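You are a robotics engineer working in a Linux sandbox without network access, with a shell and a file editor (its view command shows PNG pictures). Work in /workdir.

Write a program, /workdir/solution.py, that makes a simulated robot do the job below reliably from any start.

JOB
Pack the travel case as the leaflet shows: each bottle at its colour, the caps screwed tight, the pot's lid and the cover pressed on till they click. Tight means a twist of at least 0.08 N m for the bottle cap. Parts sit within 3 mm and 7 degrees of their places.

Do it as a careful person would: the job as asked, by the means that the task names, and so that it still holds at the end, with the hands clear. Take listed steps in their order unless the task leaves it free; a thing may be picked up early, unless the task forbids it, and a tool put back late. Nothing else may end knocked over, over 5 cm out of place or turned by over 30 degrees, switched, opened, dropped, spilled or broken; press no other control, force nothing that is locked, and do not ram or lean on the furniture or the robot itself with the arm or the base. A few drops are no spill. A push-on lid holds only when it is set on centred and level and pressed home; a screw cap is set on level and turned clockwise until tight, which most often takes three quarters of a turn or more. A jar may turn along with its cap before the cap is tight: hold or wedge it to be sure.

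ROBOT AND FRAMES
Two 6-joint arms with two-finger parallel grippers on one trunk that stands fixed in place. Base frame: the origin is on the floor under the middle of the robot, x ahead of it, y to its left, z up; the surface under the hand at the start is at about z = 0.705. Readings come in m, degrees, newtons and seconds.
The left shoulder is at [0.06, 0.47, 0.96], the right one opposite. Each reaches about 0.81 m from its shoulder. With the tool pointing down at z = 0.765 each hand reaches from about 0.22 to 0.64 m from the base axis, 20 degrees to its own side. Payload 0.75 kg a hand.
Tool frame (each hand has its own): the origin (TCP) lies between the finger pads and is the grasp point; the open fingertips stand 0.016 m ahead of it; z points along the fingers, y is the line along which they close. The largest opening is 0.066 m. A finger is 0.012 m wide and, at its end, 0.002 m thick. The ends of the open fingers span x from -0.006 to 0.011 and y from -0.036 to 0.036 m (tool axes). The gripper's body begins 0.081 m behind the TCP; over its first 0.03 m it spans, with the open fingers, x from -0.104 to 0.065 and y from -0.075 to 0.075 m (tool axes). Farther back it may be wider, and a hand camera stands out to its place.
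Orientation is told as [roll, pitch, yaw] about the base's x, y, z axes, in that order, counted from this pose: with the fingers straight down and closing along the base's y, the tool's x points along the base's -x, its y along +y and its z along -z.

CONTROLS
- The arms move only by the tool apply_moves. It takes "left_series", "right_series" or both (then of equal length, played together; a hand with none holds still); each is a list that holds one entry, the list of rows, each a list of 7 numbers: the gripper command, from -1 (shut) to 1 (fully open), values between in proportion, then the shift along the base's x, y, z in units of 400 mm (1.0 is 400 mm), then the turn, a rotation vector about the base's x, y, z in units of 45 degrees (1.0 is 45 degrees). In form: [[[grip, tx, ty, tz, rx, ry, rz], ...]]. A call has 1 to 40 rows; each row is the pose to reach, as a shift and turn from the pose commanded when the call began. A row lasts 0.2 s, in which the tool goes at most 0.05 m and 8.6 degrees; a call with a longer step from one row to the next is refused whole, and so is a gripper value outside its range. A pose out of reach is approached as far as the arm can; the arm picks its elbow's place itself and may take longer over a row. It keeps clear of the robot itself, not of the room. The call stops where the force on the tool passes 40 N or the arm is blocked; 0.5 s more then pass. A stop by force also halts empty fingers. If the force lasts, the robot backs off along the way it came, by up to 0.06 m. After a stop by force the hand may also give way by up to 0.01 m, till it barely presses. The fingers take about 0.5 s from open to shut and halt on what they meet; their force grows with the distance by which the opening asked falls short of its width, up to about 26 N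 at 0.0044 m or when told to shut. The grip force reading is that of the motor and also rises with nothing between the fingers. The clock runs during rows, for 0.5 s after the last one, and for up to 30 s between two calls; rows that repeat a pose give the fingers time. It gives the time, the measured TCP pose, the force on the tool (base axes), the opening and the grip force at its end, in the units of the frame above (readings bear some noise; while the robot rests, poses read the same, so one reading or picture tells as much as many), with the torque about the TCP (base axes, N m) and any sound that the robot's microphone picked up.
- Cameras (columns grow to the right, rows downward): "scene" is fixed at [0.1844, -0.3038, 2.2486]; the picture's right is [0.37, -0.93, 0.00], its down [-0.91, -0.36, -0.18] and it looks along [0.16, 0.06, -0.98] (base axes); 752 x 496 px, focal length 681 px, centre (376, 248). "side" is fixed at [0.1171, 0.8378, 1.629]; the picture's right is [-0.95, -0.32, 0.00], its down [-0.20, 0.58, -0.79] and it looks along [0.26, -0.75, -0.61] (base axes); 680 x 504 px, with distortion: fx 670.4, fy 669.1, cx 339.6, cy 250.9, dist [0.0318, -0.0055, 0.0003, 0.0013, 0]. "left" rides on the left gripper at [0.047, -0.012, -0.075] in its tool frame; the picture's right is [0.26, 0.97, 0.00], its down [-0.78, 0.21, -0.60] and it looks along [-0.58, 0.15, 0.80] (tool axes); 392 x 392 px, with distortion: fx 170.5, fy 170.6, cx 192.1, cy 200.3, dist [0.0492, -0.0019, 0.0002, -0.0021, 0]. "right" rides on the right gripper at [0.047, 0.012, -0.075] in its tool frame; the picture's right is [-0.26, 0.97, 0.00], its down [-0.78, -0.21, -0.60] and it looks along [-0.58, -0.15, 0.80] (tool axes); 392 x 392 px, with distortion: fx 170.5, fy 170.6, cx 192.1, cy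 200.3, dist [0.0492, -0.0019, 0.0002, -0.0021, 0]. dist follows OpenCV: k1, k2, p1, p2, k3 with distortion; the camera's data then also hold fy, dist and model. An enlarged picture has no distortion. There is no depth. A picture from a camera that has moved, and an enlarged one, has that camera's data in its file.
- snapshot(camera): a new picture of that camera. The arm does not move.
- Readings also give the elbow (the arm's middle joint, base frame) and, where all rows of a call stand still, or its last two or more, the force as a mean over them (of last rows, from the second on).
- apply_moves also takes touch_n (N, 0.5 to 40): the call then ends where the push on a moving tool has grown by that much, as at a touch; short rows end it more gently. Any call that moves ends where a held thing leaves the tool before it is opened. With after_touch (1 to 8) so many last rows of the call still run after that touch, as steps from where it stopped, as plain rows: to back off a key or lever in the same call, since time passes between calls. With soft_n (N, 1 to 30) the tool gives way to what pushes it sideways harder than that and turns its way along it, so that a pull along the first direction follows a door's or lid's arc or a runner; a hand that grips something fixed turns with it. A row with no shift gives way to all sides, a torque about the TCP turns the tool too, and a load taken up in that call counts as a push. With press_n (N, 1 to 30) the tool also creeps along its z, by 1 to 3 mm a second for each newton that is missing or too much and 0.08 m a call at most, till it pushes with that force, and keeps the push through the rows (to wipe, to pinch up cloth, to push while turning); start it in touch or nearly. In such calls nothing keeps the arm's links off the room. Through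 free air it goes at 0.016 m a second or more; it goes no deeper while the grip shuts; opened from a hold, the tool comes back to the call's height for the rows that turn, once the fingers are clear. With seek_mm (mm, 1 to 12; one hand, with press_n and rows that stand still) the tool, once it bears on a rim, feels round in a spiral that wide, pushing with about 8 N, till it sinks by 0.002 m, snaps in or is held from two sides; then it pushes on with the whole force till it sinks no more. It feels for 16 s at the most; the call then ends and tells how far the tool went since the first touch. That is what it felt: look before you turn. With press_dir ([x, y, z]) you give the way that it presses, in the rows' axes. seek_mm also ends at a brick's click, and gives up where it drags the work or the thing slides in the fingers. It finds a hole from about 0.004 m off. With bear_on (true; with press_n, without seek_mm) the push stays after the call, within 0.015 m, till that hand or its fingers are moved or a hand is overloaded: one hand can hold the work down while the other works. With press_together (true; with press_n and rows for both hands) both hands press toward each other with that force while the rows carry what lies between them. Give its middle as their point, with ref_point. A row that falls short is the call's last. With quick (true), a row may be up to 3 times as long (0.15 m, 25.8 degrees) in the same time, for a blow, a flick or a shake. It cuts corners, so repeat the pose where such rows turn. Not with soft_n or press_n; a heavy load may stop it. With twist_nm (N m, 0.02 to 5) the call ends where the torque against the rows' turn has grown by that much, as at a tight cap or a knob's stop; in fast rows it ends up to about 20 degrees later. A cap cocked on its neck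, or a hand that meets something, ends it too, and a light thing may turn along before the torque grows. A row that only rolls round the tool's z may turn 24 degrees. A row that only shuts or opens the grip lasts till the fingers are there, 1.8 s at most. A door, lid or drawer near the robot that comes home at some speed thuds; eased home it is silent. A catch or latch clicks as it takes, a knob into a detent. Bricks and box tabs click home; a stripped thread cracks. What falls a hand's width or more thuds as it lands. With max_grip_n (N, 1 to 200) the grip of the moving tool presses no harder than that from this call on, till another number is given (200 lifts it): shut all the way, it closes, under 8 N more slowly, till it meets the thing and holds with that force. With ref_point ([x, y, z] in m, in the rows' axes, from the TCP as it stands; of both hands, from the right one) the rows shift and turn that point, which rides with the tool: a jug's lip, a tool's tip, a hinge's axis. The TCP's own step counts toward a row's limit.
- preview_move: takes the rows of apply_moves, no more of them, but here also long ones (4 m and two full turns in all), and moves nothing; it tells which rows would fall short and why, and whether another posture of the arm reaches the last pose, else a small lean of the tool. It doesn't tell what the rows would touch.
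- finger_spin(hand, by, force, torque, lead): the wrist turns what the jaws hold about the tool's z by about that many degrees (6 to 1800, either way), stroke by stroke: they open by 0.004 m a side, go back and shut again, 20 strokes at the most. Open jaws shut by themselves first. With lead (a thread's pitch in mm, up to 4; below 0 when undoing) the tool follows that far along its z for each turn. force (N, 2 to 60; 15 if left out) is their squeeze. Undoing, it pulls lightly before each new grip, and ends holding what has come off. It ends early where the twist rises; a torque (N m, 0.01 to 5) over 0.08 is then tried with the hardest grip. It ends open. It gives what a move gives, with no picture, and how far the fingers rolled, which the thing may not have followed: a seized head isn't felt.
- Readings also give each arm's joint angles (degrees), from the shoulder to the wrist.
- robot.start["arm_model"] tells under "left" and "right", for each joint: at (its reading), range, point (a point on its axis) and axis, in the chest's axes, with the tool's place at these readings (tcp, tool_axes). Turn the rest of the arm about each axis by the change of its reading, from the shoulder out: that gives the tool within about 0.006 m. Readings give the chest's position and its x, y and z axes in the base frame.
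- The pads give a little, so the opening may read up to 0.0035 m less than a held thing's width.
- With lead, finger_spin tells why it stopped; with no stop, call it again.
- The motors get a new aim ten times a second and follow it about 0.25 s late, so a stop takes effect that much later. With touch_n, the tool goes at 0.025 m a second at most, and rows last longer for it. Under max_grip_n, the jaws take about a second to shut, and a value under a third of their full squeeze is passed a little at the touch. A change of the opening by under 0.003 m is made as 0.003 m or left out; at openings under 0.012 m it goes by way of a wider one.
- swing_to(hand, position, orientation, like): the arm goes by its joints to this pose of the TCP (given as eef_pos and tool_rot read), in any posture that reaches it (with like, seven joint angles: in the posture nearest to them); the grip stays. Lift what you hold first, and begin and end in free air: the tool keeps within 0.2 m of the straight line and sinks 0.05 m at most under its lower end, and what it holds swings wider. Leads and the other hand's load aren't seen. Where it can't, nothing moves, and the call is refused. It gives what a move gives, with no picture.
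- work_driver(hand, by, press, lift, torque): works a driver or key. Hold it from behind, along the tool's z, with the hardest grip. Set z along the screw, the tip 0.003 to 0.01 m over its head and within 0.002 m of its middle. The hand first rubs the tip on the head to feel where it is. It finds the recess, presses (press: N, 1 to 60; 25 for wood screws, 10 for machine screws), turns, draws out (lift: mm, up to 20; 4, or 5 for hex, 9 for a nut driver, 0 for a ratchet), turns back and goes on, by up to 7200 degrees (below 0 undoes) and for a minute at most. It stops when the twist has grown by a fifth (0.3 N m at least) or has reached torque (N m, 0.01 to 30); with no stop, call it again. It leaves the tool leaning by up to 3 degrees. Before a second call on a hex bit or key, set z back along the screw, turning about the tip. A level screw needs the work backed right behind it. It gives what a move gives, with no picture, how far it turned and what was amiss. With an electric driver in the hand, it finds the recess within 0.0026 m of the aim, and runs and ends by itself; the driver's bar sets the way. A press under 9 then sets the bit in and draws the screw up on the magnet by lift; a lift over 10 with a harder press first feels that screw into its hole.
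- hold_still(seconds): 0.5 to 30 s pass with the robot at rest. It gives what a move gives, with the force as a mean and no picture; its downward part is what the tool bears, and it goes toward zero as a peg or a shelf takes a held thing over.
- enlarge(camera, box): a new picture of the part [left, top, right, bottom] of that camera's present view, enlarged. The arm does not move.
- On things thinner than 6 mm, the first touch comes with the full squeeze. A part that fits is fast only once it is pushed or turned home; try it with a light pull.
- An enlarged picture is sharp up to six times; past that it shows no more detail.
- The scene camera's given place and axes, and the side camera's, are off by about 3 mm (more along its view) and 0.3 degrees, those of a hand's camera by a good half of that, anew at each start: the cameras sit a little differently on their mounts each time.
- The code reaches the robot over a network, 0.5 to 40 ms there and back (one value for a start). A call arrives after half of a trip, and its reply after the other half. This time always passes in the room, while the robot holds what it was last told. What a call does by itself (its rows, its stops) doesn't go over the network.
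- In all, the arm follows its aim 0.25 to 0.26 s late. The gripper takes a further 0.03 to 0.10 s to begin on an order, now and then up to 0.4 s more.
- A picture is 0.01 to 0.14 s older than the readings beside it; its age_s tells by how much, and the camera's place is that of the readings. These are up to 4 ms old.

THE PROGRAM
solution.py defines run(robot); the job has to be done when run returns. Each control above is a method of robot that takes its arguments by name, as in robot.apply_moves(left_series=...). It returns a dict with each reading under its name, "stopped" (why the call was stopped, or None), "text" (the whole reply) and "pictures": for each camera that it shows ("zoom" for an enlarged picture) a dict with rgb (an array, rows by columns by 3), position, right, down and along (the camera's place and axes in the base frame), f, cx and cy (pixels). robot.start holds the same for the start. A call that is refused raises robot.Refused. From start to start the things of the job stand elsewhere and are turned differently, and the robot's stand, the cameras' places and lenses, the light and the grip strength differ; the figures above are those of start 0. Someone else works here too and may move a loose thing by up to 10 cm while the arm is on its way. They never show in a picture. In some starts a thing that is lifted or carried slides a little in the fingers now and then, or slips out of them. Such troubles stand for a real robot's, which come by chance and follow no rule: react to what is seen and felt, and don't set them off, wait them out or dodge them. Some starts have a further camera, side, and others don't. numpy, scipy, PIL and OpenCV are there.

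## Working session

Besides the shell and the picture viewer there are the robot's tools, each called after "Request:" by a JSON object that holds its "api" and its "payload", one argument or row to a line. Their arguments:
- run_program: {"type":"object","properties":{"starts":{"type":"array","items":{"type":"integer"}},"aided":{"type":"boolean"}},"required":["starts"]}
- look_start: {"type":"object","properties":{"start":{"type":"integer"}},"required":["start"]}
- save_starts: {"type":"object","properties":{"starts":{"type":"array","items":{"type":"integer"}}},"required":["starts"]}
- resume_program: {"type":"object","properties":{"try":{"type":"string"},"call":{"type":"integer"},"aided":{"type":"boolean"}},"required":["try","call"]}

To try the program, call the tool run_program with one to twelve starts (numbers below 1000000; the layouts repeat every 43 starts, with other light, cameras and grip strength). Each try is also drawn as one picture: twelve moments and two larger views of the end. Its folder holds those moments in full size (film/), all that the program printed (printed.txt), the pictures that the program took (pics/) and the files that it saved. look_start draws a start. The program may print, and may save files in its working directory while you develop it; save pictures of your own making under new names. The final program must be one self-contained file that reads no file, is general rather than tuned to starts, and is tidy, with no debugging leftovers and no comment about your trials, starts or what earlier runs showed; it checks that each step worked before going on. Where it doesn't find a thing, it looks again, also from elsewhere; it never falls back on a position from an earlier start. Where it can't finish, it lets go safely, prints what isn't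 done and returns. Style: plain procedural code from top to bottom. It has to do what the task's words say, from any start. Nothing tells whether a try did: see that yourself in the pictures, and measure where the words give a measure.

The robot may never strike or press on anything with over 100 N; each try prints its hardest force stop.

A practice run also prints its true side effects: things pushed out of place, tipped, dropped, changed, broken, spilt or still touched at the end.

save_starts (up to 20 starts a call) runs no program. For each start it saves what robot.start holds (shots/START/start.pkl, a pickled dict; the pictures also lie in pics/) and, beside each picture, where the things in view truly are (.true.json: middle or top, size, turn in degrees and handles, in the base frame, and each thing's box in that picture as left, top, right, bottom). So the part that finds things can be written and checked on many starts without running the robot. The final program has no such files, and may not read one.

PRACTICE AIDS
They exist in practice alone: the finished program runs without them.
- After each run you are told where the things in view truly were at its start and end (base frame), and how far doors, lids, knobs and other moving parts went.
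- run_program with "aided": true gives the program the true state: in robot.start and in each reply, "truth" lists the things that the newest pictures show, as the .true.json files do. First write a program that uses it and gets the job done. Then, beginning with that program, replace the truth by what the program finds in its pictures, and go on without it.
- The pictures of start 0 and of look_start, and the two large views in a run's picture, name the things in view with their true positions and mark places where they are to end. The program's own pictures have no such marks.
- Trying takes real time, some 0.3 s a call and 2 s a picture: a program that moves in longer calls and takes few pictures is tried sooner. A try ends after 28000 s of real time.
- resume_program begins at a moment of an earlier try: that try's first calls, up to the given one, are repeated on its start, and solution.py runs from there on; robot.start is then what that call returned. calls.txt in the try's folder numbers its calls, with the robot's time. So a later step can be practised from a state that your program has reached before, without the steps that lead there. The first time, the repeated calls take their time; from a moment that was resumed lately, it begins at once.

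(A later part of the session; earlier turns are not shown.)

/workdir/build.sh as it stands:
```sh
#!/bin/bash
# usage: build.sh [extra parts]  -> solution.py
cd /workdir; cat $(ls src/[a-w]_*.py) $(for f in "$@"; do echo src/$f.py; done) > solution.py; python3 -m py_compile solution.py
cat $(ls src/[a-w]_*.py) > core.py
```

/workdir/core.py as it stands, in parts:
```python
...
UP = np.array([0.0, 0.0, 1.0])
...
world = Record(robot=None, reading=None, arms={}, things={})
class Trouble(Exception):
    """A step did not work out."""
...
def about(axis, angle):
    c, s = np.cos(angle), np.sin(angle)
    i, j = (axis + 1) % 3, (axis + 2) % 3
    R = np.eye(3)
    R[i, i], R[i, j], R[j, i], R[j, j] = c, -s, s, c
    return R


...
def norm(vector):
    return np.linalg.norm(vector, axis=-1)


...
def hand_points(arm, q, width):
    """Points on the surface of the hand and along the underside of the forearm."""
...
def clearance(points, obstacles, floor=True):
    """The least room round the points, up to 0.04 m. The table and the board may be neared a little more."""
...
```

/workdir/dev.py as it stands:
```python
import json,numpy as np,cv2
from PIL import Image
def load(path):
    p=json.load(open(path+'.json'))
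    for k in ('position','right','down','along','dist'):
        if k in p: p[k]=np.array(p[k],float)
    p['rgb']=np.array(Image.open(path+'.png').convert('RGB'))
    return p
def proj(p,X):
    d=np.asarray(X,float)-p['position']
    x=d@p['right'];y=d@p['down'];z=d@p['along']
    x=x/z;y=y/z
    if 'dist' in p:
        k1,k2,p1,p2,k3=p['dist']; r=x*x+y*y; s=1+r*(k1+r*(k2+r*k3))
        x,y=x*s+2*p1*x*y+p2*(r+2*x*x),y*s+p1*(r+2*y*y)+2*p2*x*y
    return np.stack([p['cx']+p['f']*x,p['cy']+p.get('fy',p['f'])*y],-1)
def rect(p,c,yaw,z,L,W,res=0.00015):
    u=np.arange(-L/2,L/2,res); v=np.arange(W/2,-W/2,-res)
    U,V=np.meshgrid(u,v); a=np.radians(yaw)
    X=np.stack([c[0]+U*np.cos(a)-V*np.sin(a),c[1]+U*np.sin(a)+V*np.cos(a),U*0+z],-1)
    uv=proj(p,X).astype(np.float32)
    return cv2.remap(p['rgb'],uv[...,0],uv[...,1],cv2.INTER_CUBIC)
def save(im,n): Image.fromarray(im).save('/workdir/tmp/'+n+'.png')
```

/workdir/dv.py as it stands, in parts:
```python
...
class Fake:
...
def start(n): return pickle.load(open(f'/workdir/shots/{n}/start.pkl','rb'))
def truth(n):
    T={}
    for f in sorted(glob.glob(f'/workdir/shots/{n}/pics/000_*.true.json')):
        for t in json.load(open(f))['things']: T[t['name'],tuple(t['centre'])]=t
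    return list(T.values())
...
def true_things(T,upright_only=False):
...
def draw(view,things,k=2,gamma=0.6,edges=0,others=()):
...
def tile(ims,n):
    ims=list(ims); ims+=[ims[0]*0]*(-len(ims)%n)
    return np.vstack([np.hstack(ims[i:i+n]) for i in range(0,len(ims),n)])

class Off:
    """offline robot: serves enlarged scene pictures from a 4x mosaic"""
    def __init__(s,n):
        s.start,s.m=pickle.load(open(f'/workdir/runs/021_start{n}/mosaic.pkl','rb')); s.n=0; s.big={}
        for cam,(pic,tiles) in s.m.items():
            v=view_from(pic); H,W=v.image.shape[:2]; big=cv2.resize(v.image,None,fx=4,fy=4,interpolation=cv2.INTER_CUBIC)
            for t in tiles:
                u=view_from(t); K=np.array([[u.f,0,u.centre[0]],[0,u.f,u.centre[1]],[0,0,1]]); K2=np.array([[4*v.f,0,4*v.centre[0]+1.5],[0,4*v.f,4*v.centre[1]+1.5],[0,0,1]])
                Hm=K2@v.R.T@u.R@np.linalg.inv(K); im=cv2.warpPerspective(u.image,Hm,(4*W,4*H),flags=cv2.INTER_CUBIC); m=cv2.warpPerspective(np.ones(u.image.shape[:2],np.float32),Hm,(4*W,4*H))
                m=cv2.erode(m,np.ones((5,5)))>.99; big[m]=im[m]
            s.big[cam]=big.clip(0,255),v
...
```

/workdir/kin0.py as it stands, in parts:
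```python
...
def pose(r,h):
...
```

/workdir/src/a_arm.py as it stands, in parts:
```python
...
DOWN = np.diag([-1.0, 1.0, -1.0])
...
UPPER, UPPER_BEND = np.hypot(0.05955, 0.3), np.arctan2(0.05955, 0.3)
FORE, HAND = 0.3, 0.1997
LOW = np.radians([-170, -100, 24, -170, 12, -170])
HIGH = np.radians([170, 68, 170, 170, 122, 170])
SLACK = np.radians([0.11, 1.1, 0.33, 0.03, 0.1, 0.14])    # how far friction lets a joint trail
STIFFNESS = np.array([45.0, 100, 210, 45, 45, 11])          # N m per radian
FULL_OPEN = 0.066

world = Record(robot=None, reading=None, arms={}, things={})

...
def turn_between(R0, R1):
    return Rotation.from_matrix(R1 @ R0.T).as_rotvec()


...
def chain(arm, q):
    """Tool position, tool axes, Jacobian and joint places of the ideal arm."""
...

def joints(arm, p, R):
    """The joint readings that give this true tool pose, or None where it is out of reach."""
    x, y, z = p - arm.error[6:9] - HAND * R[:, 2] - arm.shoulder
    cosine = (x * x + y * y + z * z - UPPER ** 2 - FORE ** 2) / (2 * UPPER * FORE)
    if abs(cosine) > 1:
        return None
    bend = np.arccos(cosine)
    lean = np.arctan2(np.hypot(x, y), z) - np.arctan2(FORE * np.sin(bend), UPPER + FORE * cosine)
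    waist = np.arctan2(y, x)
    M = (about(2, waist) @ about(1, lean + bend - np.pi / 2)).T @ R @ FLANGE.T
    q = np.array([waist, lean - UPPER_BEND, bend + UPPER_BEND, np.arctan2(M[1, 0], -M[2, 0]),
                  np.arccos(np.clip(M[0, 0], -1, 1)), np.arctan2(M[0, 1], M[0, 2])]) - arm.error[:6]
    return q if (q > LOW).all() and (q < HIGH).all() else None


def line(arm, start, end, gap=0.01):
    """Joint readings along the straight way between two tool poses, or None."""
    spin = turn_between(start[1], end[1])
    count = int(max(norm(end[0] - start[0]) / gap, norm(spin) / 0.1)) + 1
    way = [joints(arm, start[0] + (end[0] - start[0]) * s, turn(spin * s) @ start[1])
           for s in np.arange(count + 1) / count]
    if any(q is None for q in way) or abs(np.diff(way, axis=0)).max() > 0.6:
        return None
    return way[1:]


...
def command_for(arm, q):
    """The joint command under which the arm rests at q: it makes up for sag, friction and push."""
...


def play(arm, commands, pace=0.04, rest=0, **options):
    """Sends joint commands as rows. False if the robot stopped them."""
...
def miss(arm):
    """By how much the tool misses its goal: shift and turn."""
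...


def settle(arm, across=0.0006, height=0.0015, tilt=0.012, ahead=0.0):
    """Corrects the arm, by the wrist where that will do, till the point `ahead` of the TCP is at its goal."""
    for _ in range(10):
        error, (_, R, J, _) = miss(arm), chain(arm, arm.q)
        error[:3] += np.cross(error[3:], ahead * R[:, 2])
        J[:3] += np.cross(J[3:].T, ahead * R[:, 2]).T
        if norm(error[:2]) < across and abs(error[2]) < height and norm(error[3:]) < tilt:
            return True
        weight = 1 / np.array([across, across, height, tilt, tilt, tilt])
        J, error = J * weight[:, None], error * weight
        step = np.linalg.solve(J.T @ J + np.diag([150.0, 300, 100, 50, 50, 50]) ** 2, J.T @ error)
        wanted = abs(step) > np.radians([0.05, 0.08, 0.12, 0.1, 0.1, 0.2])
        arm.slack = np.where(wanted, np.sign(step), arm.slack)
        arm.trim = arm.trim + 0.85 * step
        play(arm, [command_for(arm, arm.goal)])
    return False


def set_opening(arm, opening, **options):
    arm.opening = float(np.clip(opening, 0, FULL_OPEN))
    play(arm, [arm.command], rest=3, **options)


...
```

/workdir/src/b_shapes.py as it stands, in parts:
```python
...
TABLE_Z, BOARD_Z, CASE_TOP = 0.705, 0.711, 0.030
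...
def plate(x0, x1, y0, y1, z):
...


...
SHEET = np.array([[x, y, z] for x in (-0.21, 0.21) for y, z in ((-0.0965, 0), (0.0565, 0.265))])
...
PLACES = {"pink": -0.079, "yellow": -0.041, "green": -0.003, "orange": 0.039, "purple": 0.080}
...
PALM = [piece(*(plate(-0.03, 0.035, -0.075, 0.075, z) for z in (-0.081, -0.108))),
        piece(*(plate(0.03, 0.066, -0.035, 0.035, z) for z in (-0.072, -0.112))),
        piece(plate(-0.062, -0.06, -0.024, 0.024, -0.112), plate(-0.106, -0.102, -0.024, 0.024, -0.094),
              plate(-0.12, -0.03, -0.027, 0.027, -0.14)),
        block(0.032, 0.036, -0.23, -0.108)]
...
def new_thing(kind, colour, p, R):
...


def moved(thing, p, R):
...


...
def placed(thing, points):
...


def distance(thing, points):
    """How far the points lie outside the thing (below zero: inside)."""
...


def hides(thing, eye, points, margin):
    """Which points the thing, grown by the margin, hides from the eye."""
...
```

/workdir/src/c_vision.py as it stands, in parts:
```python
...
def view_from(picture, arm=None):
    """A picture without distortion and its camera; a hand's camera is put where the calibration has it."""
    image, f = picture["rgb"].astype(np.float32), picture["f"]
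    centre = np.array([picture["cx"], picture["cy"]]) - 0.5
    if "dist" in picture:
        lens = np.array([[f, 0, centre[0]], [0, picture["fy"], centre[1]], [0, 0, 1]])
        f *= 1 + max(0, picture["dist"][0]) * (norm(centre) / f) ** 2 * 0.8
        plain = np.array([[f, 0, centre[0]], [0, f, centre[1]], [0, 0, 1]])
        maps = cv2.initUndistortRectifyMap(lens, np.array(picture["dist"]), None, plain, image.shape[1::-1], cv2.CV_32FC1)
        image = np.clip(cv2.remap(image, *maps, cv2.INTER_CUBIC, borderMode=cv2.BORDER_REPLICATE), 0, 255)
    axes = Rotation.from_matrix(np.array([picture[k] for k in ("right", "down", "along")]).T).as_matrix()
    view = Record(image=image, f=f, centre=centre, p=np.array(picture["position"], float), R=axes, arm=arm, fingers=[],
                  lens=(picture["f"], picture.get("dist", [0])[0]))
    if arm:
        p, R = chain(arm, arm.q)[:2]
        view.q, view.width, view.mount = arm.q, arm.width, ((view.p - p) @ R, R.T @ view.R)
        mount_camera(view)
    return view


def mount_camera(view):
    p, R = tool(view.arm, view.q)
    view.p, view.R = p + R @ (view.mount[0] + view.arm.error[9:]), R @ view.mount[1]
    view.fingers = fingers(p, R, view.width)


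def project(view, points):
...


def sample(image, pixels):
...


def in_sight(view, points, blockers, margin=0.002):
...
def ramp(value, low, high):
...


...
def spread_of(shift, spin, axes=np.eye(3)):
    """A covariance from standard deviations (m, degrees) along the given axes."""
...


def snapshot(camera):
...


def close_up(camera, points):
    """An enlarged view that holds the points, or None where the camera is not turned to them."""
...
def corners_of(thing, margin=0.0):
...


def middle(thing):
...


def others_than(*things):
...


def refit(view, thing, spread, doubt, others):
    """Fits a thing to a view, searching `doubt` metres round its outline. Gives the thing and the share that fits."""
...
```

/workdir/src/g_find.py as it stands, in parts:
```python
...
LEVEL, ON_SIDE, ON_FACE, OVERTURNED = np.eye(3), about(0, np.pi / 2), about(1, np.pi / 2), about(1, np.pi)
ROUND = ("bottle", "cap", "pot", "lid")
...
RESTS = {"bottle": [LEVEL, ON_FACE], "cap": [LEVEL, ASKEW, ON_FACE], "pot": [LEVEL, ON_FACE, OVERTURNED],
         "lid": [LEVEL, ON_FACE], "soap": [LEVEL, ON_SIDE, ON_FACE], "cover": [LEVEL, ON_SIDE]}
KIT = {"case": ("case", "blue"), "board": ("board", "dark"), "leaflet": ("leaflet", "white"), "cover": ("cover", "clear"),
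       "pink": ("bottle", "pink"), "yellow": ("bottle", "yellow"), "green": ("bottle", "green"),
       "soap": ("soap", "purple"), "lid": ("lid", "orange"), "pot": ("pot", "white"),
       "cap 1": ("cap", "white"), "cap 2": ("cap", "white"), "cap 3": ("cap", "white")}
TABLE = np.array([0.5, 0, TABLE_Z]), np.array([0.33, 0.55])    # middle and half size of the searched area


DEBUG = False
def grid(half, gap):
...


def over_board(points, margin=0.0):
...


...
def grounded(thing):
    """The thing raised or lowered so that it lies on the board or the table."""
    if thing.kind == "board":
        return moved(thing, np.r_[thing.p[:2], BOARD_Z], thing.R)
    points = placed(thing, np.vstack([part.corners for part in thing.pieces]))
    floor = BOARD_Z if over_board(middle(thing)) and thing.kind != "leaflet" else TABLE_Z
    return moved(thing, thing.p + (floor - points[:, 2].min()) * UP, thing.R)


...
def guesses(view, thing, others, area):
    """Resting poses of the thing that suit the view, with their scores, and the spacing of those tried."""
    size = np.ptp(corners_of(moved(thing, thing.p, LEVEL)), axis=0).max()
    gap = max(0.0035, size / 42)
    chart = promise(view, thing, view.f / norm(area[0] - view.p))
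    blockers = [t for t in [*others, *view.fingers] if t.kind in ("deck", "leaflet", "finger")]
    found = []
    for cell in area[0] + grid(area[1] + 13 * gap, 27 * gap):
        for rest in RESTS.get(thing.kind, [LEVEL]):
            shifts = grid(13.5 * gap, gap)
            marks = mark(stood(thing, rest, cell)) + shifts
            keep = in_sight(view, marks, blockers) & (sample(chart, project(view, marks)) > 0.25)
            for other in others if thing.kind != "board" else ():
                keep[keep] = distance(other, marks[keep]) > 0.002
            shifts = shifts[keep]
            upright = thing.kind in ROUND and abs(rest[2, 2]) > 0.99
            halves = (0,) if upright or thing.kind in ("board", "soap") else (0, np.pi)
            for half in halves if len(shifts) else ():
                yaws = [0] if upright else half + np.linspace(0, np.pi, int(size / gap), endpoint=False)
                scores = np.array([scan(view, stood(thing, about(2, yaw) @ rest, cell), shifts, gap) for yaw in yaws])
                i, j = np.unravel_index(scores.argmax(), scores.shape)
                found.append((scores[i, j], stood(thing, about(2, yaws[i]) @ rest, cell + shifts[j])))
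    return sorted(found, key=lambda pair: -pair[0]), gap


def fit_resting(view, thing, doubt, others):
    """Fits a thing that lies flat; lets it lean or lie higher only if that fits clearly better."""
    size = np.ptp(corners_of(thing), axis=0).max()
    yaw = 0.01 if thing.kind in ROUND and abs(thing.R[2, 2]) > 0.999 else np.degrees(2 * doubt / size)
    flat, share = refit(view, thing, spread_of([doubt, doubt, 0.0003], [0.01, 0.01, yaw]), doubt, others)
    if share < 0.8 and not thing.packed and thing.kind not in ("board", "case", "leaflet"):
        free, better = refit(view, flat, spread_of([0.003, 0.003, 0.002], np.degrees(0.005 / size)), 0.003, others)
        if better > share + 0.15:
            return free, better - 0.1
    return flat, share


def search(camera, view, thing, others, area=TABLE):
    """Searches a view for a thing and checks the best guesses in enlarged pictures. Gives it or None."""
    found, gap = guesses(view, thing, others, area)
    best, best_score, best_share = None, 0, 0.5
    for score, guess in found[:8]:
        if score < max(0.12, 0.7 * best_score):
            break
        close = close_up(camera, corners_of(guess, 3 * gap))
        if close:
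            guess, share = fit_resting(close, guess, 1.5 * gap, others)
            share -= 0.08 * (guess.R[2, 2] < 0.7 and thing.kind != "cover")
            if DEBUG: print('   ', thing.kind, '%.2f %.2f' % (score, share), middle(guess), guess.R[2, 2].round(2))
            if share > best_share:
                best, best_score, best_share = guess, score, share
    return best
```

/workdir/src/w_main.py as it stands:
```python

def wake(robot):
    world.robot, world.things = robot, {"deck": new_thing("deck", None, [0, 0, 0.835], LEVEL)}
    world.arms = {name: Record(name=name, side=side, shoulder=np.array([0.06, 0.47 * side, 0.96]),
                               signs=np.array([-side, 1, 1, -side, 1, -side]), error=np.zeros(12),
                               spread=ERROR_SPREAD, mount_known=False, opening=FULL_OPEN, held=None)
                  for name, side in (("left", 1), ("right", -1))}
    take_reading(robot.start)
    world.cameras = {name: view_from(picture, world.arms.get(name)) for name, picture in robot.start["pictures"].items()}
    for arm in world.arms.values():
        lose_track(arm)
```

View /workdir/tmp/a.png

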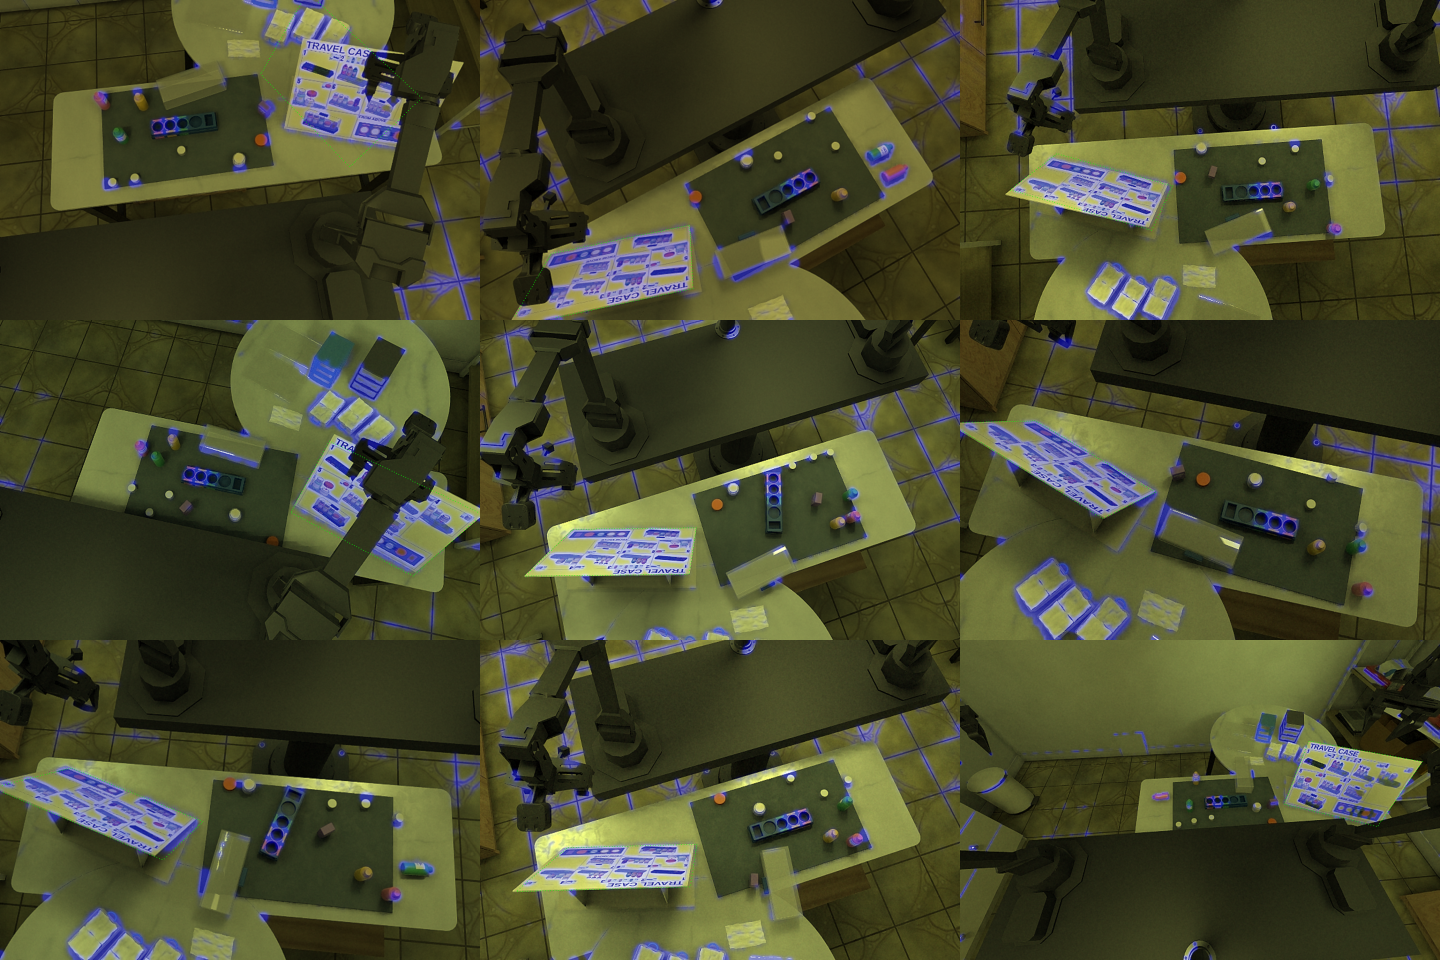

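```bash
cd /workdir && python3 - <<'E'
s=open('src/g_find.py').read()
s=s.replace('''KIT = {"case": ("case", "blue"), "board": ("board", "dark"), "leaflet": ("leaflet", "white"), "cover": ("cover", "clear"),
       "pink": ("bottle", "pink"), "yellow": ("bottle", "yellow"), "green": ("bottle", "green"),
       "soap": ("soap", "purple"), "lid": ("lid", "orange"), "pot": ("pot", "white"),
       "cap 1": ("cap", "white"), "cap 2": ("cap", "white"), "cap 3": ("cap", "white")}
TABLE = np.array([0.5, 0, TABLE_Z]), np.array([0.33, 0.55])    # middle and half size of the searched area
''','''KIT = {"case": ("case", "blue"), "cover": ("cover", "clear"), "pink bottle": ("bottle", "pink"),
       "yellow bottle": ("bottle", "yellow"), "green bottle": ("bottle", "green"), "soap": ("soap", "purple"),
       "lid": ("lid", "orange"), "pot": ("pot", "white"),
       "first cap": ("cap", "white"), "second cap": ("cap", "white"), "third cap": ("cap", "white")}
TABLE = np.array([0.47, 0, TABLE_Z]), np.array([0.3, 0.55])    # middle and half size of the searched area
''')
s=s.replace('''floor = BOARD_Z if over_board(middle(thing)) and thing.kind != "leaflet" else TABLE_Z''','''floor = BOARD_Z if over_board(middle(thing)) else TABLE_Z''')
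s=s.replace('''            keep = in_sight(view, marks, blockers) & (sample(chart, project(view, marks)) > 0.25)
''','''            keep = in_sight(view, marks, blockers) & (sample(chart, project(view, marks)) > 0.25)
            keep &= (abs(marks - area[0])[:, :2] < area[1]).all(1)
''')
s=s.replace('''thing.kind not in ("board", "case", "leaflet"):''','''thing.kind not in ("board", "case"):''')
s=s.replace('''    flat, share = refit(view, thing, spread_of([doubt, doubt, 0.0003], [0.01, 0.01, yaw]), doubt, others)''','''    height = 0.01 if thing.kind == "board" else 0.0003
    flat, share = refit(view, thing, spread_of([doubt, doubt, height], [0.01, 0.01, yaw]), doubt, others)''')
s=s.replace("middle(guess), guess.R[2, 2].round(2))","middle(guess), guess.R[2, 2].round(2), guess.R[:2, 0])")
s+='''

def find_leaflet(view):
    """Finds the leaflet on its stand beside the board, by its print. The start picture shows what an arm hides."""
    place = world.things["board"].p * [1, 1, 0] + [0, -0.5, TABLE_Z]
    scale = view.f / norm(place - view.p)
    view.image = np.maximum(view.image, world.cameras["scene"].image)
    light = np.log(view.image.sum(2) + 24)
    paper = cv2.morphologyEx(light, cv2.MORPH_CLOSE, np.ones((int(0.02 * scale) | 1,) * 2))
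    ink = ramp(paper - light, 0.1, 0.4) * ramp(paper - np.percentile(paper, 90), -0.6, -0.3)
    ink = np.minimum(cv2.GaussianBlur(ink.astype(np.float32), (0, 0), 0.006 * scale), 0.15)
    spots = grid(1.25, 0.1)
    sign = 1.0 * (abs(spots).max(1) < 0.95) - (abs(spots).max(1) > 1.05)
    spots = SHEET.mean(0) + spots[:, :2] @ (SHEET[[2, 1]] - SHEET[0]) / 2
    places, turns = place + grid(0.15, 0.008), [about(2, yaw) for yaw in np.radians(np.arange(-135, -75, 3))]
    scores = np.array([sample(ink, project(view, spots @ R.T + places[:, None])) @ sign for R in turns])
    i, j = np.unravel_index(scores.argmax(), scores.shape)
    leaflet = new_thing("leaflet", "white", places[j], turns[i])
    if scores.max() > 10:
        world.things["leaflet"] = refit(view, leaflet, spread_of([0.01, 0.01, 0.0003], [0.01, 0.01, 3]), 0.012, [])[0]


def overview(area):
    return close_up("scene", area[0] + plate(*np.outer(area[1] + 0.05, [-1, 1]).ravel(), 0.03))


def round_board():
    return world.things["board"].p + [0, 0.06, 0], np.array([0.21, 0.37])


def map_table():
    """Finds the board and the leaflet. The board's known size tells the scene camera's true height."""
    view, fixed = overview(TABLE), others_than()
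    case = search("scene", view, new_thing(*KIT["case"], TABLE[0], LEVEL), fixed, TABLE)
    for area in ([(case.p, 0.12)] if case else []) + [TABLE]:
        board = search("scene", view, new_thing("board", "dark", TABLE[0], LEVEL), fixed, area)
        if board:
            world.scene_shift = (BOARD_Z - board.p[2]) * UP
            world.things["board"] = grounded(board)
            return find_leaflet(snapshot("scene"))
    raise Trouble("the board was not found")


def search_scene(names):
    """Searches the scene camera's view for these things: round the board, then on the whole table."""
    for area in (round_board(), TABLE):
        names = [name for name in names if name not in world.things]
        view = overview(area) if names else None
        for name in names:
            thing = search("scene", view, new_thing(*KIT[name], area[0], LEVEL), others_than(), area)
            if thing:
                world.things[name] = thing
'''
s=s.replace('def search(camera, view, thing, others, area=TABLE):','def search(camera, view, thing, others, area):')
open('src/g_find.py','w').write(s)
s=open('src/c_vision.py').read()
s=s.replace('''        mount_camera(view)
    return view


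def mount''','''        mount_camera(view)
    else:
        view.p += world.scene_shift
    return view


def mount''')
open('src/c_vision.py','w').write(s)
s=open('src/w_main.py').read()
s=s.replace('''    world.arms = {''','''    world.scene_shift = np.zeros(3)
    world.arms = {''')
open('src/w_main.py','w').write(s)
s=open('dv.py').read()
s=s.replace("s.n=0; s.big={}","s.n=0; s.big={}; world.scene_shift=np.zeros(3)")
open('dv.py','w').write(s)
E
./build.sh; cat > tsurvey.py <<'E'
from dv import *
ims=[]
if sys.argv[1]=='-v': S.DEBUG=True; sys.argv.pop(1)
only=list(KIT)
if not sys.argv[1].isdigit(): only=sys.argv.pop(1).split(',')
for n in map(int,sys.argv[1:]):
    R=Off(n); wake(R); TT=true_things(truth(n%43)); t0=time.time(); out=[]
    map_table(); search_scene(only); T=world.things
    d0=middle(T['board'])-middle([u for u in TT if u.kind=='board'][0])
    for name in only+['leaflet']:
        t=T.get(name)
        if t is None: out.append(name+':NONE'); continue
        C=[u for u in TT if (u.kind,u.colour)==(t.kind,t.colour)]
        if not C: out.append(name+':?'); continue
        u=min(C,key=lambda u:norm(middle(u)-middle(t))); d=middle(t)-middle(u)
        if norm((d-d0)[:2])>.003 or (abs(u.R[2,2]-t.R[2,2])>.02): out.append('%s:%.0fmm/%.0f'%(name,norm((d-d0)[:2])*1000,np.degrees(np.arccos(np.clip(u.R[:,2]@t.R[:,2],-1,1)))))
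        if t.kind=='case' and u.R[:,0]@t.R[:,0]<.99: out.append('caseyaw')
    print(n,'%.0fs'%(time.time()-t0),R.n,'dz %.1f'%(world.scene_shift[2]*1e3),out,flush=True)
    cv2.imwrite('tmp/s%d.png'%n,draw(overview(round_board()),list(world.things.values())[1:],2)[...,::-1])
E
cat > ts.sh <<'E'
export OMP_NUM_THREADS=1; (python3 tsurvey.py "$@" 43 44 46 49 54 > tmp/o1 2>&1 &  python3 tsurvey.py "$@" 62 63 67 69 71 > tmp/o2 2>&1; wait); cat tmp/o1 tmp/o2
E
bash ts.sh -v | grep -E '^[0-9]|case|board|Error|File'
```

```text
    case 0.66 0.77 [ 0.48 -0.11  0.73] 1.0 [ 0.02 -1.  ]
    board 0.70 0.89 [ 0.48 -0.11  0.71] 1.0 [-0.02  1.  ]
    case 0.72 0.78 [ 0.48 -0.11  0.73] 1.0 [ 0.02 -1.  ]
43 19s 47 dz 1.8 ['leaflet:8mm/0']
    case 0.69 0.91 [ 0.41 -0.07  0.73] 1.0 [-0. -1.]
    case 0.67 0.92 [ 0.41 -0.07  0.73] 1.0 [-0. -1.]
    board 0.76 0.86 [ 0.41 -0.07  0.72] 1.0 [0. 1.]
    case 0.69 0.92 [ 0.41 -0.07  0.73] 1.0 [-0. -1.]
44 21s 45 dz -7.8 ['first cap:3mm/0', 'leaflet:?']
    case 0.74 0.86 [ 0.47 -0.02  0.73] 1.0 [ 0.01 -1.  ]
    board 0.75 0.62 [ 0.47 -0.03  0.71] 1.0 [-0.01  1.  ]
    case 0.72 0.84 [ 0.47 -0.02  0.73] 1.0 [ 0.01 -1.  ]
46 21s 48 dz -4.0 ['third cap:3mm/19', 'leaflet:?']
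    case 0.70 0.75 [ 0.36 -0.18  0.73] 1.0 [ 0. -1.]
    board 0.74 0.69 [ 0.36 -0.19  0.71] 1.0 [-0.  1.]
    case 0.39 0.73 [ 0.36 -0.19  0.73] 1.0 [ 0. -1.]
    case 0.30 0.55 [ 0.36 -0.19  0.73] 1.0 [ 0. -1.]
49 19s 48 dz -6.1 ['cover:1mm/2', 'lid:3mm/90', 'leaflet:16mm/0']
    case 0.55 0.84 [ 0.41 -0.04  0.73] 1.0 [ 0.95 -0.32]
    board 0.67 0.73 [ 0.45 -0.03  0.71] 1.0 [0. 1.]
    case 0.46 0.80 [ 0.41 -0.04  0.73] 1.0 [ 0.95 -0.32]
54 19s 47 dz -4.8 ['leaflet:?']
    case 0.46 0.74 [ 0.46 -0.07  0.73] 1.0 [-0.06 -1.  ]
    case 0.33 0.74 [ 0.46 -0.07  0.73] 1.0 [-0.06 -1.  ]
    board 0.82 0.90 [ 0.46 -0.07  0.71] 1.0 [0.06 1.  ]
    case 0.47 0.72 [ 0.46 -0.07  0.73] 1.0 [-0.06 -1.  ]
    case 0.33 0.53 [ 0.46 -0.08  0.73] 1.0 [-0.06 -1.  ]
62 21s 45 dz -6.8 ['second cap:2mm/23', 'third cap:1mm/80', 'leaflet:?']
    case 0.61 0.89 [ 0.4  -0.11  0.73] 1.0 [-0.94  0.33]
    case 0.46 0.88 [ 0.4  -0.11  0.73] 1.0 [-0.94  0.33]
    board 0.78 0.78 [ 0.45 -0.06  0.71] 1.0 [0.01 1.  ]
    case 0.60 0.90 [ 0.4  -0.11  0.73] 1.0 [-0.94  0.33]
63 21s 49 dz 0.8 ['pink bottle:4mm/0', 'yellow bottle:3mm/0', 'green bottle:3mm/180', 'second cap:3mm/0', 'third cap:3mm/14', 'leaflet:13mm/0']
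    case 0.60 0.81 [ 0.41 -0.07  0.73] 1.0 [-0. -1.]
    case 0.48 0.81 [ 0.41 -0.07  0.73] 1.0 [-0. -1.]
    board 0.71 0.83 [ 0.4  -0.07  0.71] 1.0 [0.01 1.  ]
    case 0.64 0.75 [ 0.41 -0.07  0.73] 1.0 [-0. -1.]
67 22s 49 dz -6.9 ['leaflet:?']
    case 0.52 0.77 [ 0.36 -0.17  0.73] 1.0 [ 0. -1.]
    board 0.41 0.92 [ 0.35 -0.17  0.71] 1.0 [-0.  1.]
    case 0.68 0.77 [ 0.36 -0.17  0.73] 1.0 [ 0. -1.]
    case 0.49 0.56 [ 0.36 -0.17  0.73] 1.0 [ 0. -1.]
69 19s 53 dz 0.3 ['cover:7mm/0', 'leaflet:5mm/0']
    case 0.38 0.74 [0.41 0.03 0.73] 1.0 [ 0. -1.]
    case 0.28 0.39 [0.41 0.03 0.73] 1.0 [-0.  1.]
    board 0.78 0.88 [0.41 0.03 0.7 ] 1.0 [-0.  1.]
    case 0.38 0.75 [0.41 0.03 0.73] 1.0 [ 0. -1.]
    case 0.27 0.55 [0.41 0.03 0.73] 1.0 [ 0. -1.]
71 21s 53 dz 4.0 ['third cap:2mm/23', 'leaflet:?']
```

```bash
cd /workdir && cat > tsee.py <<'E'
from dv import *
ims=[]
for a in sys.argv[1:]:
    n,name=a.split(':'); R=Off(int(n)); wake(R); map_table(); S.DEBUG=False
    names=[k for k in KIT if name in k]; search_scene([k for k in KIT if k=='case']+names)
    for k in names:
        if k in world.things:
            t=world.things[k]; v=close_up('scene',corners_of(t,.012)); c=project(v,middle(t)); r=np.ptp(project(v,corners_of(t,.008)),axis=0).max()/2
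            kk=max(1,round(130/r)); im=draw(v,[t],kk,edges=3); c=(c*kk).astype(int); r=int(r*kk); im=im[max(0,c[1]-r):c[1]+r,max(0,c[0]-r):c[0]+r]; im=cv2.resize(im,(260,260)); cv2.putText(im,'%s %s %.0f'%(n,k,np.degrees(np.arccos(t.R[2,2]))),(3,15),0,.5,(255,255,0),1); ims.append(im)
save(tile(ims,5),'a')
E
OMP_NUM_THREADS=1 python3 tsee.py 62:cap 63:cap 46:cap 49:lid 69:cover 49:cover 63:green 71:pink 54:cover && echo ok
```

```text
ok
```

View /workdir/tmp/a.png

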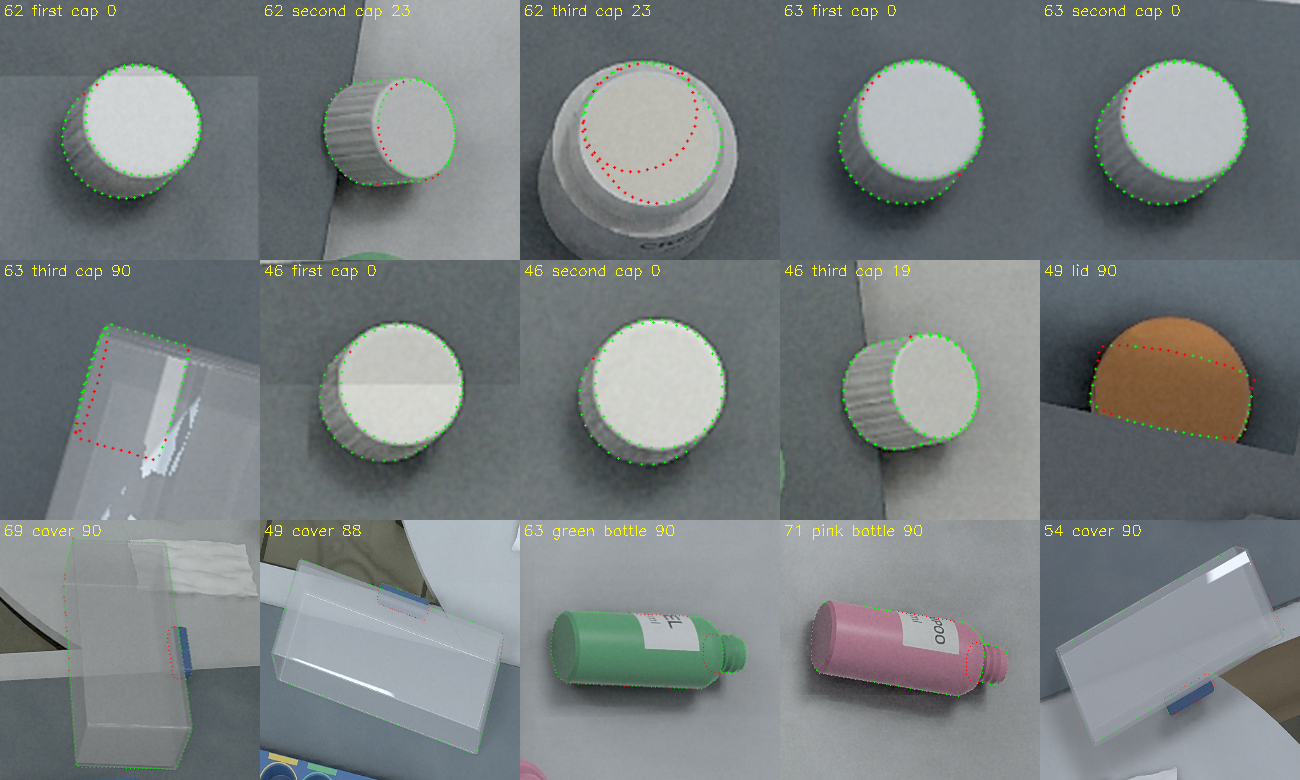

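```bash
cd /workdir && python3 - <<'E'
s=open('src/a_arm.py').read()
i=s.index('def joints(arm, p, R):'); j=s.index('def line(')
s=s[:i]+'''def solve(arm, p, R):
    """The joint readings that give these true tool poses; nan where one is out of reach."""
    x, y, z = np.moveaxis(p - arm.error[6:9] - HAND * R[..., 2] - arm.shoulder, -1, 0)
    bend = np.arccos(np.clip((x * x + y * y + z * z - UPPER ** 2 - FORE ** 2) / (2 * UPPER * FORE), -1, 1))
    lean = np.arctan2(np.hypot(x, y), z) - np.arctan2(FORE * np.sin(bend), UPPER + FORE * np.cos(bend))
    waist = np.arctan2(y, x)
    c, s = np.cos(waist)[..., None], np.sin(waist)[..., None]
    outward, sideways = c * R[..., 0, :] + s * R[..., 1, :], c * R[..., 1, :] - s * R[..., 0, :]
    c, s = np.cos(lean + bend)[..., None], np.sin(lean + bend)[..., None]
    along, below = s * outward + c * R[..., 2, :], c * outward - s * R[..., 2, :]
    q = np.stack([waist, lean - UPPER_BEND, bend + UPPER_BEND, np.arctan2(sideways[..., 2], below[..., 2]),
                  np.arccos(np.clip(along[..., 2], -1, 1)), np.arctan2(along[..., 1], -along[..., 0])], -1)
    q -= arm.error[:6]
    return np.where(((q > LOW) & (q < HIGH)).all(-1, keepdims=True), q, np.nan)


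def joints(arm, p, R):
    q = solve(arm, p, R)
    return None if np.isnan(q[0]) else q


'''+s[j:]
s=s.replace("STIFFNESS = np.array([45.0, 100, 210, 45, 45, 11]) ","STIFFNESS = np.array([43.0, 265, 227, 11, 37, 11]) ")
i=s.index('def settle('); j=s.index('def set_opening')
s=s[:i]+'''def settle(arm, across=0.0006, height=0.0015, tilt=0.012, tries=10):
    """Corrects the arm, by the wrist where that will do, till its fingertips or what they hold are at the goal."""
    point = arm.hold[0] if arm.held else PINCH
    weight = 1 / np.array([across, across, height, tilt, tilt, tilt])
    for _ in range(tries):
        error, (_, R, J, _) = miss(arm), chain(arm, arm.q)
        error[:3] += np.cross(error[3:], R @ point)
        J[:3] += np.cross(J[3:].T, R @ point).T
        if norm(error[:2]) < across and abs(error[2]) < height and norm(error[3:]) < tilt:
            return
        J, error = J * weight[:, None], error * weight
        step = np.linalg.solve(J.T @ J + np.diag([150.0, 300, 100, 50, 50, 50]) ** 2, J.T @ error)
        wanted = abs(step) > np.radians([0.05, 0.08, 0.12, 0.1, 0.1, 0.2])
        arm.slack = np.where(wanted, np.sign(step), arm.slack)
        arm.trim = arm.trim + 0.85 * step
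        play(arm, [command_for(arm, arm.goal)])


'''+s[j:]
s=s.replace('''FULL_OPEN = 0.066
''','''FULL_OPEN = 0.066
PINCH = np.array([0.0, 0.0, 0.011])    # where the fingers hold a thing, in the tool's frame
''')
open('src/a_arm.py','w').write(s)
E
cat > src/h_plan.py <<'E'


# ---------------------------------------------------------------- planning
# A thing goes to its goal in one move, or by way of rests on the board where it changes hands or grip.

def both_ways(*angles):
    return sorted({sign * angle for angle in angles for sign in (1, -1)})


# Point on the thing, turn of the jaws from the thing's y, width there, and the tool's leans from the thing's top.
ANY_LEAN = both_ways(0, 15, 30, 45, 60, 75, 90, 105, 120, 135)
GRIPS = {
    "bottle": [((0, 0, 0.047), 0, 0.032, ANY_LEAN)],
    "cap": [((0, 0, 0.0125), 0, 0.025, [0]), ((0, 0, 0.010), 0, 0.025, ANY_LEAN[:9] + ANY_LEAN[10:])],
    "pot": [((0, 0, 0.022), 0, 0.038, ANY_LEAN)],
    "lid": [((0, 0, 0.0085), 0, 0.038, ANY_LEAN)],
    "soap": [((0, 0, 0.043), 0, 0.036, ANY_LEAN), ((0, 0, 0.043), 90, 0.022, ANY_LEAN)],
    "case": [((x, 0, 0.026), 0, 0.0485, both_ways(0, 15, 30, 40)) for x in (0, -0.03, 0.03)],
    "cover": [((0, 0, 0.0905), 0, 0.014, both_ways(0, 15, 30, 40)), ((0, 0, 0.0905), 90, 0.05, both_ways(30, 45, 60))]
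    + [((x, -0.01, 0.008), 90 * side, 0.002, [135 * side, 145 * side]) for x in (-0.103, 0.103) for side in (1, -1)],
}
# Over the board: the foot of a packed thing, where it first meets its place, and where it waits above it.
SEAT = {"bottle": 0.006, "cap": 0.072, "pot": 0.018, "lid": 0.046, "soap": 0.006, "cover": 0.018}
MOUTH = {"bottle": CASE_TOP, "cap": 0.084, "pot": CASE_TOP, "lid": 0.054, "soap": CASE_TOP, "cover": CASE_TOP}
HOVER = {"bottle": 0.055, "cap": 0.105, "pot": 0.055, "lid": 0.075, "soap": 0.055, "cover": 0.102}
LIFT, BACK_OFF, SCREW_REACH = 0.025, 0.05, 0.565
HAND_CORNERS = np.vstack([part.corners for part in PALM])


def seat(name):
    """The thing of this name as it sits in the packed case."""
    case, (kind, colour) = world.things["case"], KIT[name]
    x = {"pot": PLACES["orange"], "cover": 0}.get(kind, PLACES.get(name.split()[0], PLACES.get(colour)))
    return new_thing(kind, colour, placed(case, np.array([x, 0, SEAT[kind]])), case.R)


def grips(kind):
    """The grips on a kind of thing; each has as many tool poses (in the thing's frame) as the thing has like sides."""
    copies = np.array([about(2, angle) for angle in np.radians(np.arange(0, 360, 15 if kind in ROUND else 180))])
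    found = []
    for point, yaw, width, leans in GRIPS[kind]:
        for lean in leans:
            R = about(2, np.radians(yaw)) @ about(1, np.radians(lean)) @ DOWN
            p = point - R @ (PINCH + [0 if kind == "cap" else 0.002, 0, 0])
            packs = lean == 0 if kind == "cap" else abs(lean) <= 45 and (yaw == 0 or kind != "cover")
            cost = (lean if lean > 0 else -2 * lean) / 40 if packs else np.inf
            for R, p in [(R, p)] + [(R * [-1, -1, 1], p + 0.004 * R[:, 0])] * (kind == "case"):
                sides = copies[:1] if kind == "case" else copies
                found.append(Record(p=sides @ p, R=sides @ R, width=width, packing=cost,
                                    cost=2 + 3 * (width < 0.005) + 20 * abs(point[0]) * (kind == "case")))
    return found


def strain(arm, p, R, lift):
    """How ill it suits the arm to come to these tool poses and to lift them; inf where it can't."""
    q = np.degrees(solve(arm, p, R))
    cost = (3 * ramp(q[..., 2], 55, 28) ** 2 + ramp(q[..., 4], 35, 12) + ramp(abs(q[..., 3]), 60, 170)
            + 2 * ramp(abs(q[..., 5]), 140, 170) + ramp(-R[..., 2, 2], 1, 0.5))
    for shift in (lift * UP, -BACK_OFF * R[..., 2]):
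        other = np.degrees(solve(arm, p + shift, R))
        cost += ramp(other[..., 2], 40, 26) + 5 * ramp(abs(other - q).max(-1), 30, 90)
    cost[p[..., 2] + (R[..., 2, :] @ HAND_CORNERS.T).min(-1) < BOARD_Z + 0.006] = np.inf
    return np.where((q[..., 2] > 28) & (cost < 9), cost, np.inf)


def obstacles(thing):
    """What the hand has to keep clear of while it grips this thing."""
    return [t for t in others_than(thing) if not (t.packed and thing.kind == "case")]


def jaw_room(arm, p, R, lift, opening, others):
    """The room round the hand at a grip, backed off from it and lifted."""
    poses = [joints(arm, p + shift, R) for shift in (0, -BACK_OFF * R[:, 2], -BACK_OFF / 2 * R[:, 2], lift * UP)]
    if any(q is None for q in poses):
        return -1
    return min(clearance(hand_points(arm, q, opening), others) for q in poses)


def free_rests(thing, turns, gap, room):
    """The poses in which the thing can lie on the board with this much room round it."""
    board, others = world.things["board"], [t for t in obstacles(thing) if t.kind != "board"]
    places, rests = placed(board, grid([0.26, 0.16], gap)), []
    for R in turns:
        first = grounded(moved(thing, board.p - R @ middle(moved(thing, np.zeros(3), LEVEL)), R))
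        corners = corners_of(first)
        edges = np.linspace(corners[:, None], corners[None], int(np.ptp(corners, axis=0).max() / 0.012) + 2)
        edges = np.unique((edges.reshape(-1, 3) / 0.008).round(), axis=0) * 0.008
        shifts = places - board.p
        shifts = shifts[over_board(corners + shifts[:, None], 0.004).all(1)]
        for other in others:
            near = distance(other, middle(first) + shifts) < norm(np.ptp(corners, axis=0)) / 2 + room
            near[near] = distance(other, edges + shifts[near][:, None]).min(1) < room
            shifts = shifts[~near]
        rests += [moved(first, first.p + shift, R) for shift in shifts]
    return rests


def relays(thing):
    turns = [LEVEL]
    if thing.kind not in ROUND or thing.R[2, 2] < -0.5:
        rests = RESTS[thing.kind] if thing.kind not in ROUND else [ON_FACE]
        turns += [about(2, yaw) @ rest for rest in rests for yaw in np.radians(np.arange(0, 360, 20))]
    return free_rests(thing, turns, 0.03 if len(turns) == 1 or thing.kind == "cover" else 0.06, 0.02)


def plan(thing, goals, costs, packing):
    """The first move of the best way to one of the goals, or None."""
    poses = [thing, *goals, *(relays(thing) if packing else [])]
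    ends, others = 1 + np.arange(len(goals)), obstacles(thing)
    ways = [(arm, grip) for arm in world.arms.values() for grip in grips(thing.kind)]
    lifts = np.full(len(poses), LIFT)
    if packing:
        lifts[ends] = HOVER[thing.kind] - SEAT[thing.kind]
    places, axes = np.array([pose.p for pose in poses])[:, None], np.array([pose.R for pose in poses])[:, None]
    table = np.zeros((len(poses), len(ways), len(ways[0][1].p)))
    for k, (arm, grip) in enumerate(ways):
        p, R = places + (axes @ grip.p[..., None])[..., 0], axes @ grip.R
        table[:, k] = strain(arm, p, R, lifts[:, None, None]) + grip.cost
        if packing:
            table[ends, k] += grip.packing
        if thing.kind == "cap":
            roll = np.nan_to_num(np.degrees(solve(arm, p[ends], R[ends]))[..., 5])
            table[ends, k] += np.where(roll < -45, ramp(roll, -150, -45), np.inf)
    table[ends] += np.reshape(costs, (-1, 1, 1))
    checked, best = np.zeros(table.shape, bool), table.min(2)

    def check(i, k, copy):
        arm, grip = ways[k]
        room = jaw_room(arm, placed(poses[i], grip.p[copy]), poses[i].R @ grip.R[copy], lifts[i], grip.width + 0.008, others)
        table[i, k, copy] += 3 * ramp(room, 0.012, 0.001) if room > 0.001 else np.inf
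        checked[i, k, copy], best[i, k] = True, table[i, k].min()

    for _ in range(3000):
        reached, steps = np.r_[0, np.full(len(poses) - 1, np.inf)], []
        for _ in range(4 if packing else 1):
            holding = reached[:, None] + best
            holding[ends] = np.inf
            resting = holding.min(0) + best
            reached = resting.min(1)
            steps.append((reached, resting.argmin(1), holding.argmin(0)))
        totals = np.array([step[0][ends] for step in steps])
        if not np.isfinite(totals.min()):
            return None
        count, i = np.unravel_index(totals.argmin(), totals.shape)
        i, route = ends[i], []
        for _, way, source in steps[count::-1]:
            route, i = [(source[way[i]], way[i]), (i, way[i])] + route, source[way[i]]
        route = [(i, k, table[i, k].argmin()) for i, k in route]
        unchecked = [entry for entry in route if not checked[entry]]
        if not unchecked:
            (_, k, take), (i, _, put) = route[:2]
            arm, grip = ways[k]
            if DEBUG: print('   ', thing.kind, '%.1f' % totals.min(), [(ways[k][0].name[0], k % (len(ways) // 2), *(middle(poses[i])[:2] * 100).round().astype(int).tolist()) for i, k, _ in route[1::2]], checked.sum())
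            return Record(arm=arm, width=grip.width, take=(grip.p[take], grip.R[take]), goal=poses[i],
                          put=poses[i].R @ grip.R[put], last=i in ends)
        for entry in unchecked:
            check(*entry)
    return None


def neck_reach(case):
    """How far the worst placed bottle's neck is from the nearer shoulder."""
    necks = placed(case, np.outer([PLACES[colour] for colour in ("pink", "yellow", "green")], [1, 0, 0]))
    return np.min([norm((necks - arm.shoulder)[:, :2]) for arm in world.arms.values()], axis=0).max()


def plan_case():
    """The least move of the case that brings the bottles' necks under an upright hand."""
    case = world.things["case"]
    turns = [about(2, np.radians(yaw)) @ case.R for yaw in both_ways(0, 12, 24, 45, 70, 90)]
    goals = [goal for goal in free_rests(case, turns, 0.008, 0.016) if neck_reach(goal) < SCREW_REACH]
    costs = np.array([60 * norm(goal.p - case.p) + 3 * norm(turn_between(case.R, goal.R))
                      + 1.5 * ramp(neck_reach(goal), SCREW_REACH - 0.025, SCREW_REACH) for goal in goals])
    order = costs.argsort()[:300]
    return plan(case, [goals[i] for i in order], costs[order], False) if goals else None
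E
sed -i 's/"first cap": ("cap", "white"), "second cap": ("cap", "white"), "third cap": ("cap", "white")/"pink cap": ("cap", "white"), "yellow cap": ("cap", "white"), "green cap": ("cap", "white")/' src/g_find.py
./build.sh; cat > tplan.py <<'E'
from dv import *
S.DEBUG='-v' in sys.argv
ORDER=['pink bottle','yellow bottle','green bottle','pink cap','yellow cap','green cap','pot','lid','soap','cover']
def load(n):
    st=start(n); wake(Fake(st)); T=world.things; v=world.cameras['scene']; caps=['pink cap','yellow cap','green cap']
    for t in true_things(truth(n)):
        name=caps.pop(0) if t.kind=='cap' else t.colour+' bottle' if t.kind=='bottle' else t.kind
        T[name]=t
    if 'leaflet' not in T: T['leaflet']=new_thing('leaflet','white',T['board'].p+[0,-.51,-.006],about(2,np.radians(-108)))
    for name,t in T.items():
        if t.kind=='bottle' and t.R[2,2]<.5:
            c=middle(t); z=-t.R[:,2]*np.sign(t.R[0,2]+t.R[1,2]*1e-9)*0+t.R[:,2]; R=about(2,np.arctan2(z[1],z[0]))@ON_FACE; T[name]=moved(t,c-R[:,2]*.039,R)
    return T
if __name__=='__main__':
  for n in [int(a) for a in sys.argv[1:] if a!='-v']:
    T=load(n); t0=time.time(); out=[]
    r=neck_reach(T['case'])
    if r>SCREW_REACH+.008:
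        m=plan_case()
        if m is None: out.append('CASE-NONE')
        else: out.append('case %.0f->%.0f d%.0f a%.0f'%(r*1e3,neck_reach(m.goal)*1e3,norm(m.goal.p-T['case'].p)*1e3,np.degrees(norm(turn_between(m.goal.R,T['case'].R))))); T['case']=m.goal
    for name in ORDER:
        if name not in T: out.append(name+'?'); continue
        s=''
        for k in range(6):
            m=plan(T[name],[seat(name)],[0],True)
            if m is None: s+='NONE'; break
            s+=m.arm.name[0]+('%.0f'%(m.width*1e3) if name=='cover' else ''); T[name]=m.goal
            if m.last: break
        T[name]=seat(name); T[name].packed=True; out.append(s)
    print(n,'%.0fs'%(time.time()-t0),' '.join(out),flush=True)
E
export OMP_NUM_THREADS=1; timeout 500 python3 tplan.py -v 0 5
```

```text
    case 7.6 [('r', np.int64(6), 47, -13)] 2
    bottle 5.3 [('l', np.int64(11), 44, -5)] 2
    bottle 6.8 [('l', np.int64(7), 45, -9)] 11
    bottle 6.3 [('r', np.int64(7), 47, -12)] 9
    cap 5.5 [('r', np.int64(0), 44, -5)] 27
    cap 6.3 [('r', np.int64(0), 45, -9)] 27
    cap 9.8 [('l', np.int64(0), 35, 1), ('r', np.int64(0), 47, -12)] 205
    cap 5.5 [('r', np.int64(0), 47, -12)] 26
    pot 6.1 [('r', np.int64(9), 49, -16)] 90
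    lid 7.6 [('r', np.int64(9), 49, -16)] 179
    soap 4.5 [('r', np.int64(10), 51, -20)] 8
0 5s case 604->562 d17 a24 l l r r r lr r r r NONE
    bottle 4.0 [('l', np.int64(9), 41, 13)] 2
    bottle 4.0 [('l', np.int64(9), 41, 9)] 2
    bottle 4.0 [('l', np.int64(9), 41, 6)] 2
    cap 5.4 [('l', np.int64(0), 41, 13)] 26
    cap 5.5 [('l', np.int64(0), 41, 9)] 26
    cap 5.8 [('l', np.int64(0), 41, 6)] 27
    pot 6.0 [('l', np.int64(9), 41, 2)] 111
    lid 8.2 [('r', np.int64(10), 41, 2)] 220
    soap 4.0 [('r', np.int64(9), 41, -3)] 5
    cover 6.3 [('r', np.int64(1), 41, 5)] 6
5 3s l l l l l l l r r r14
```

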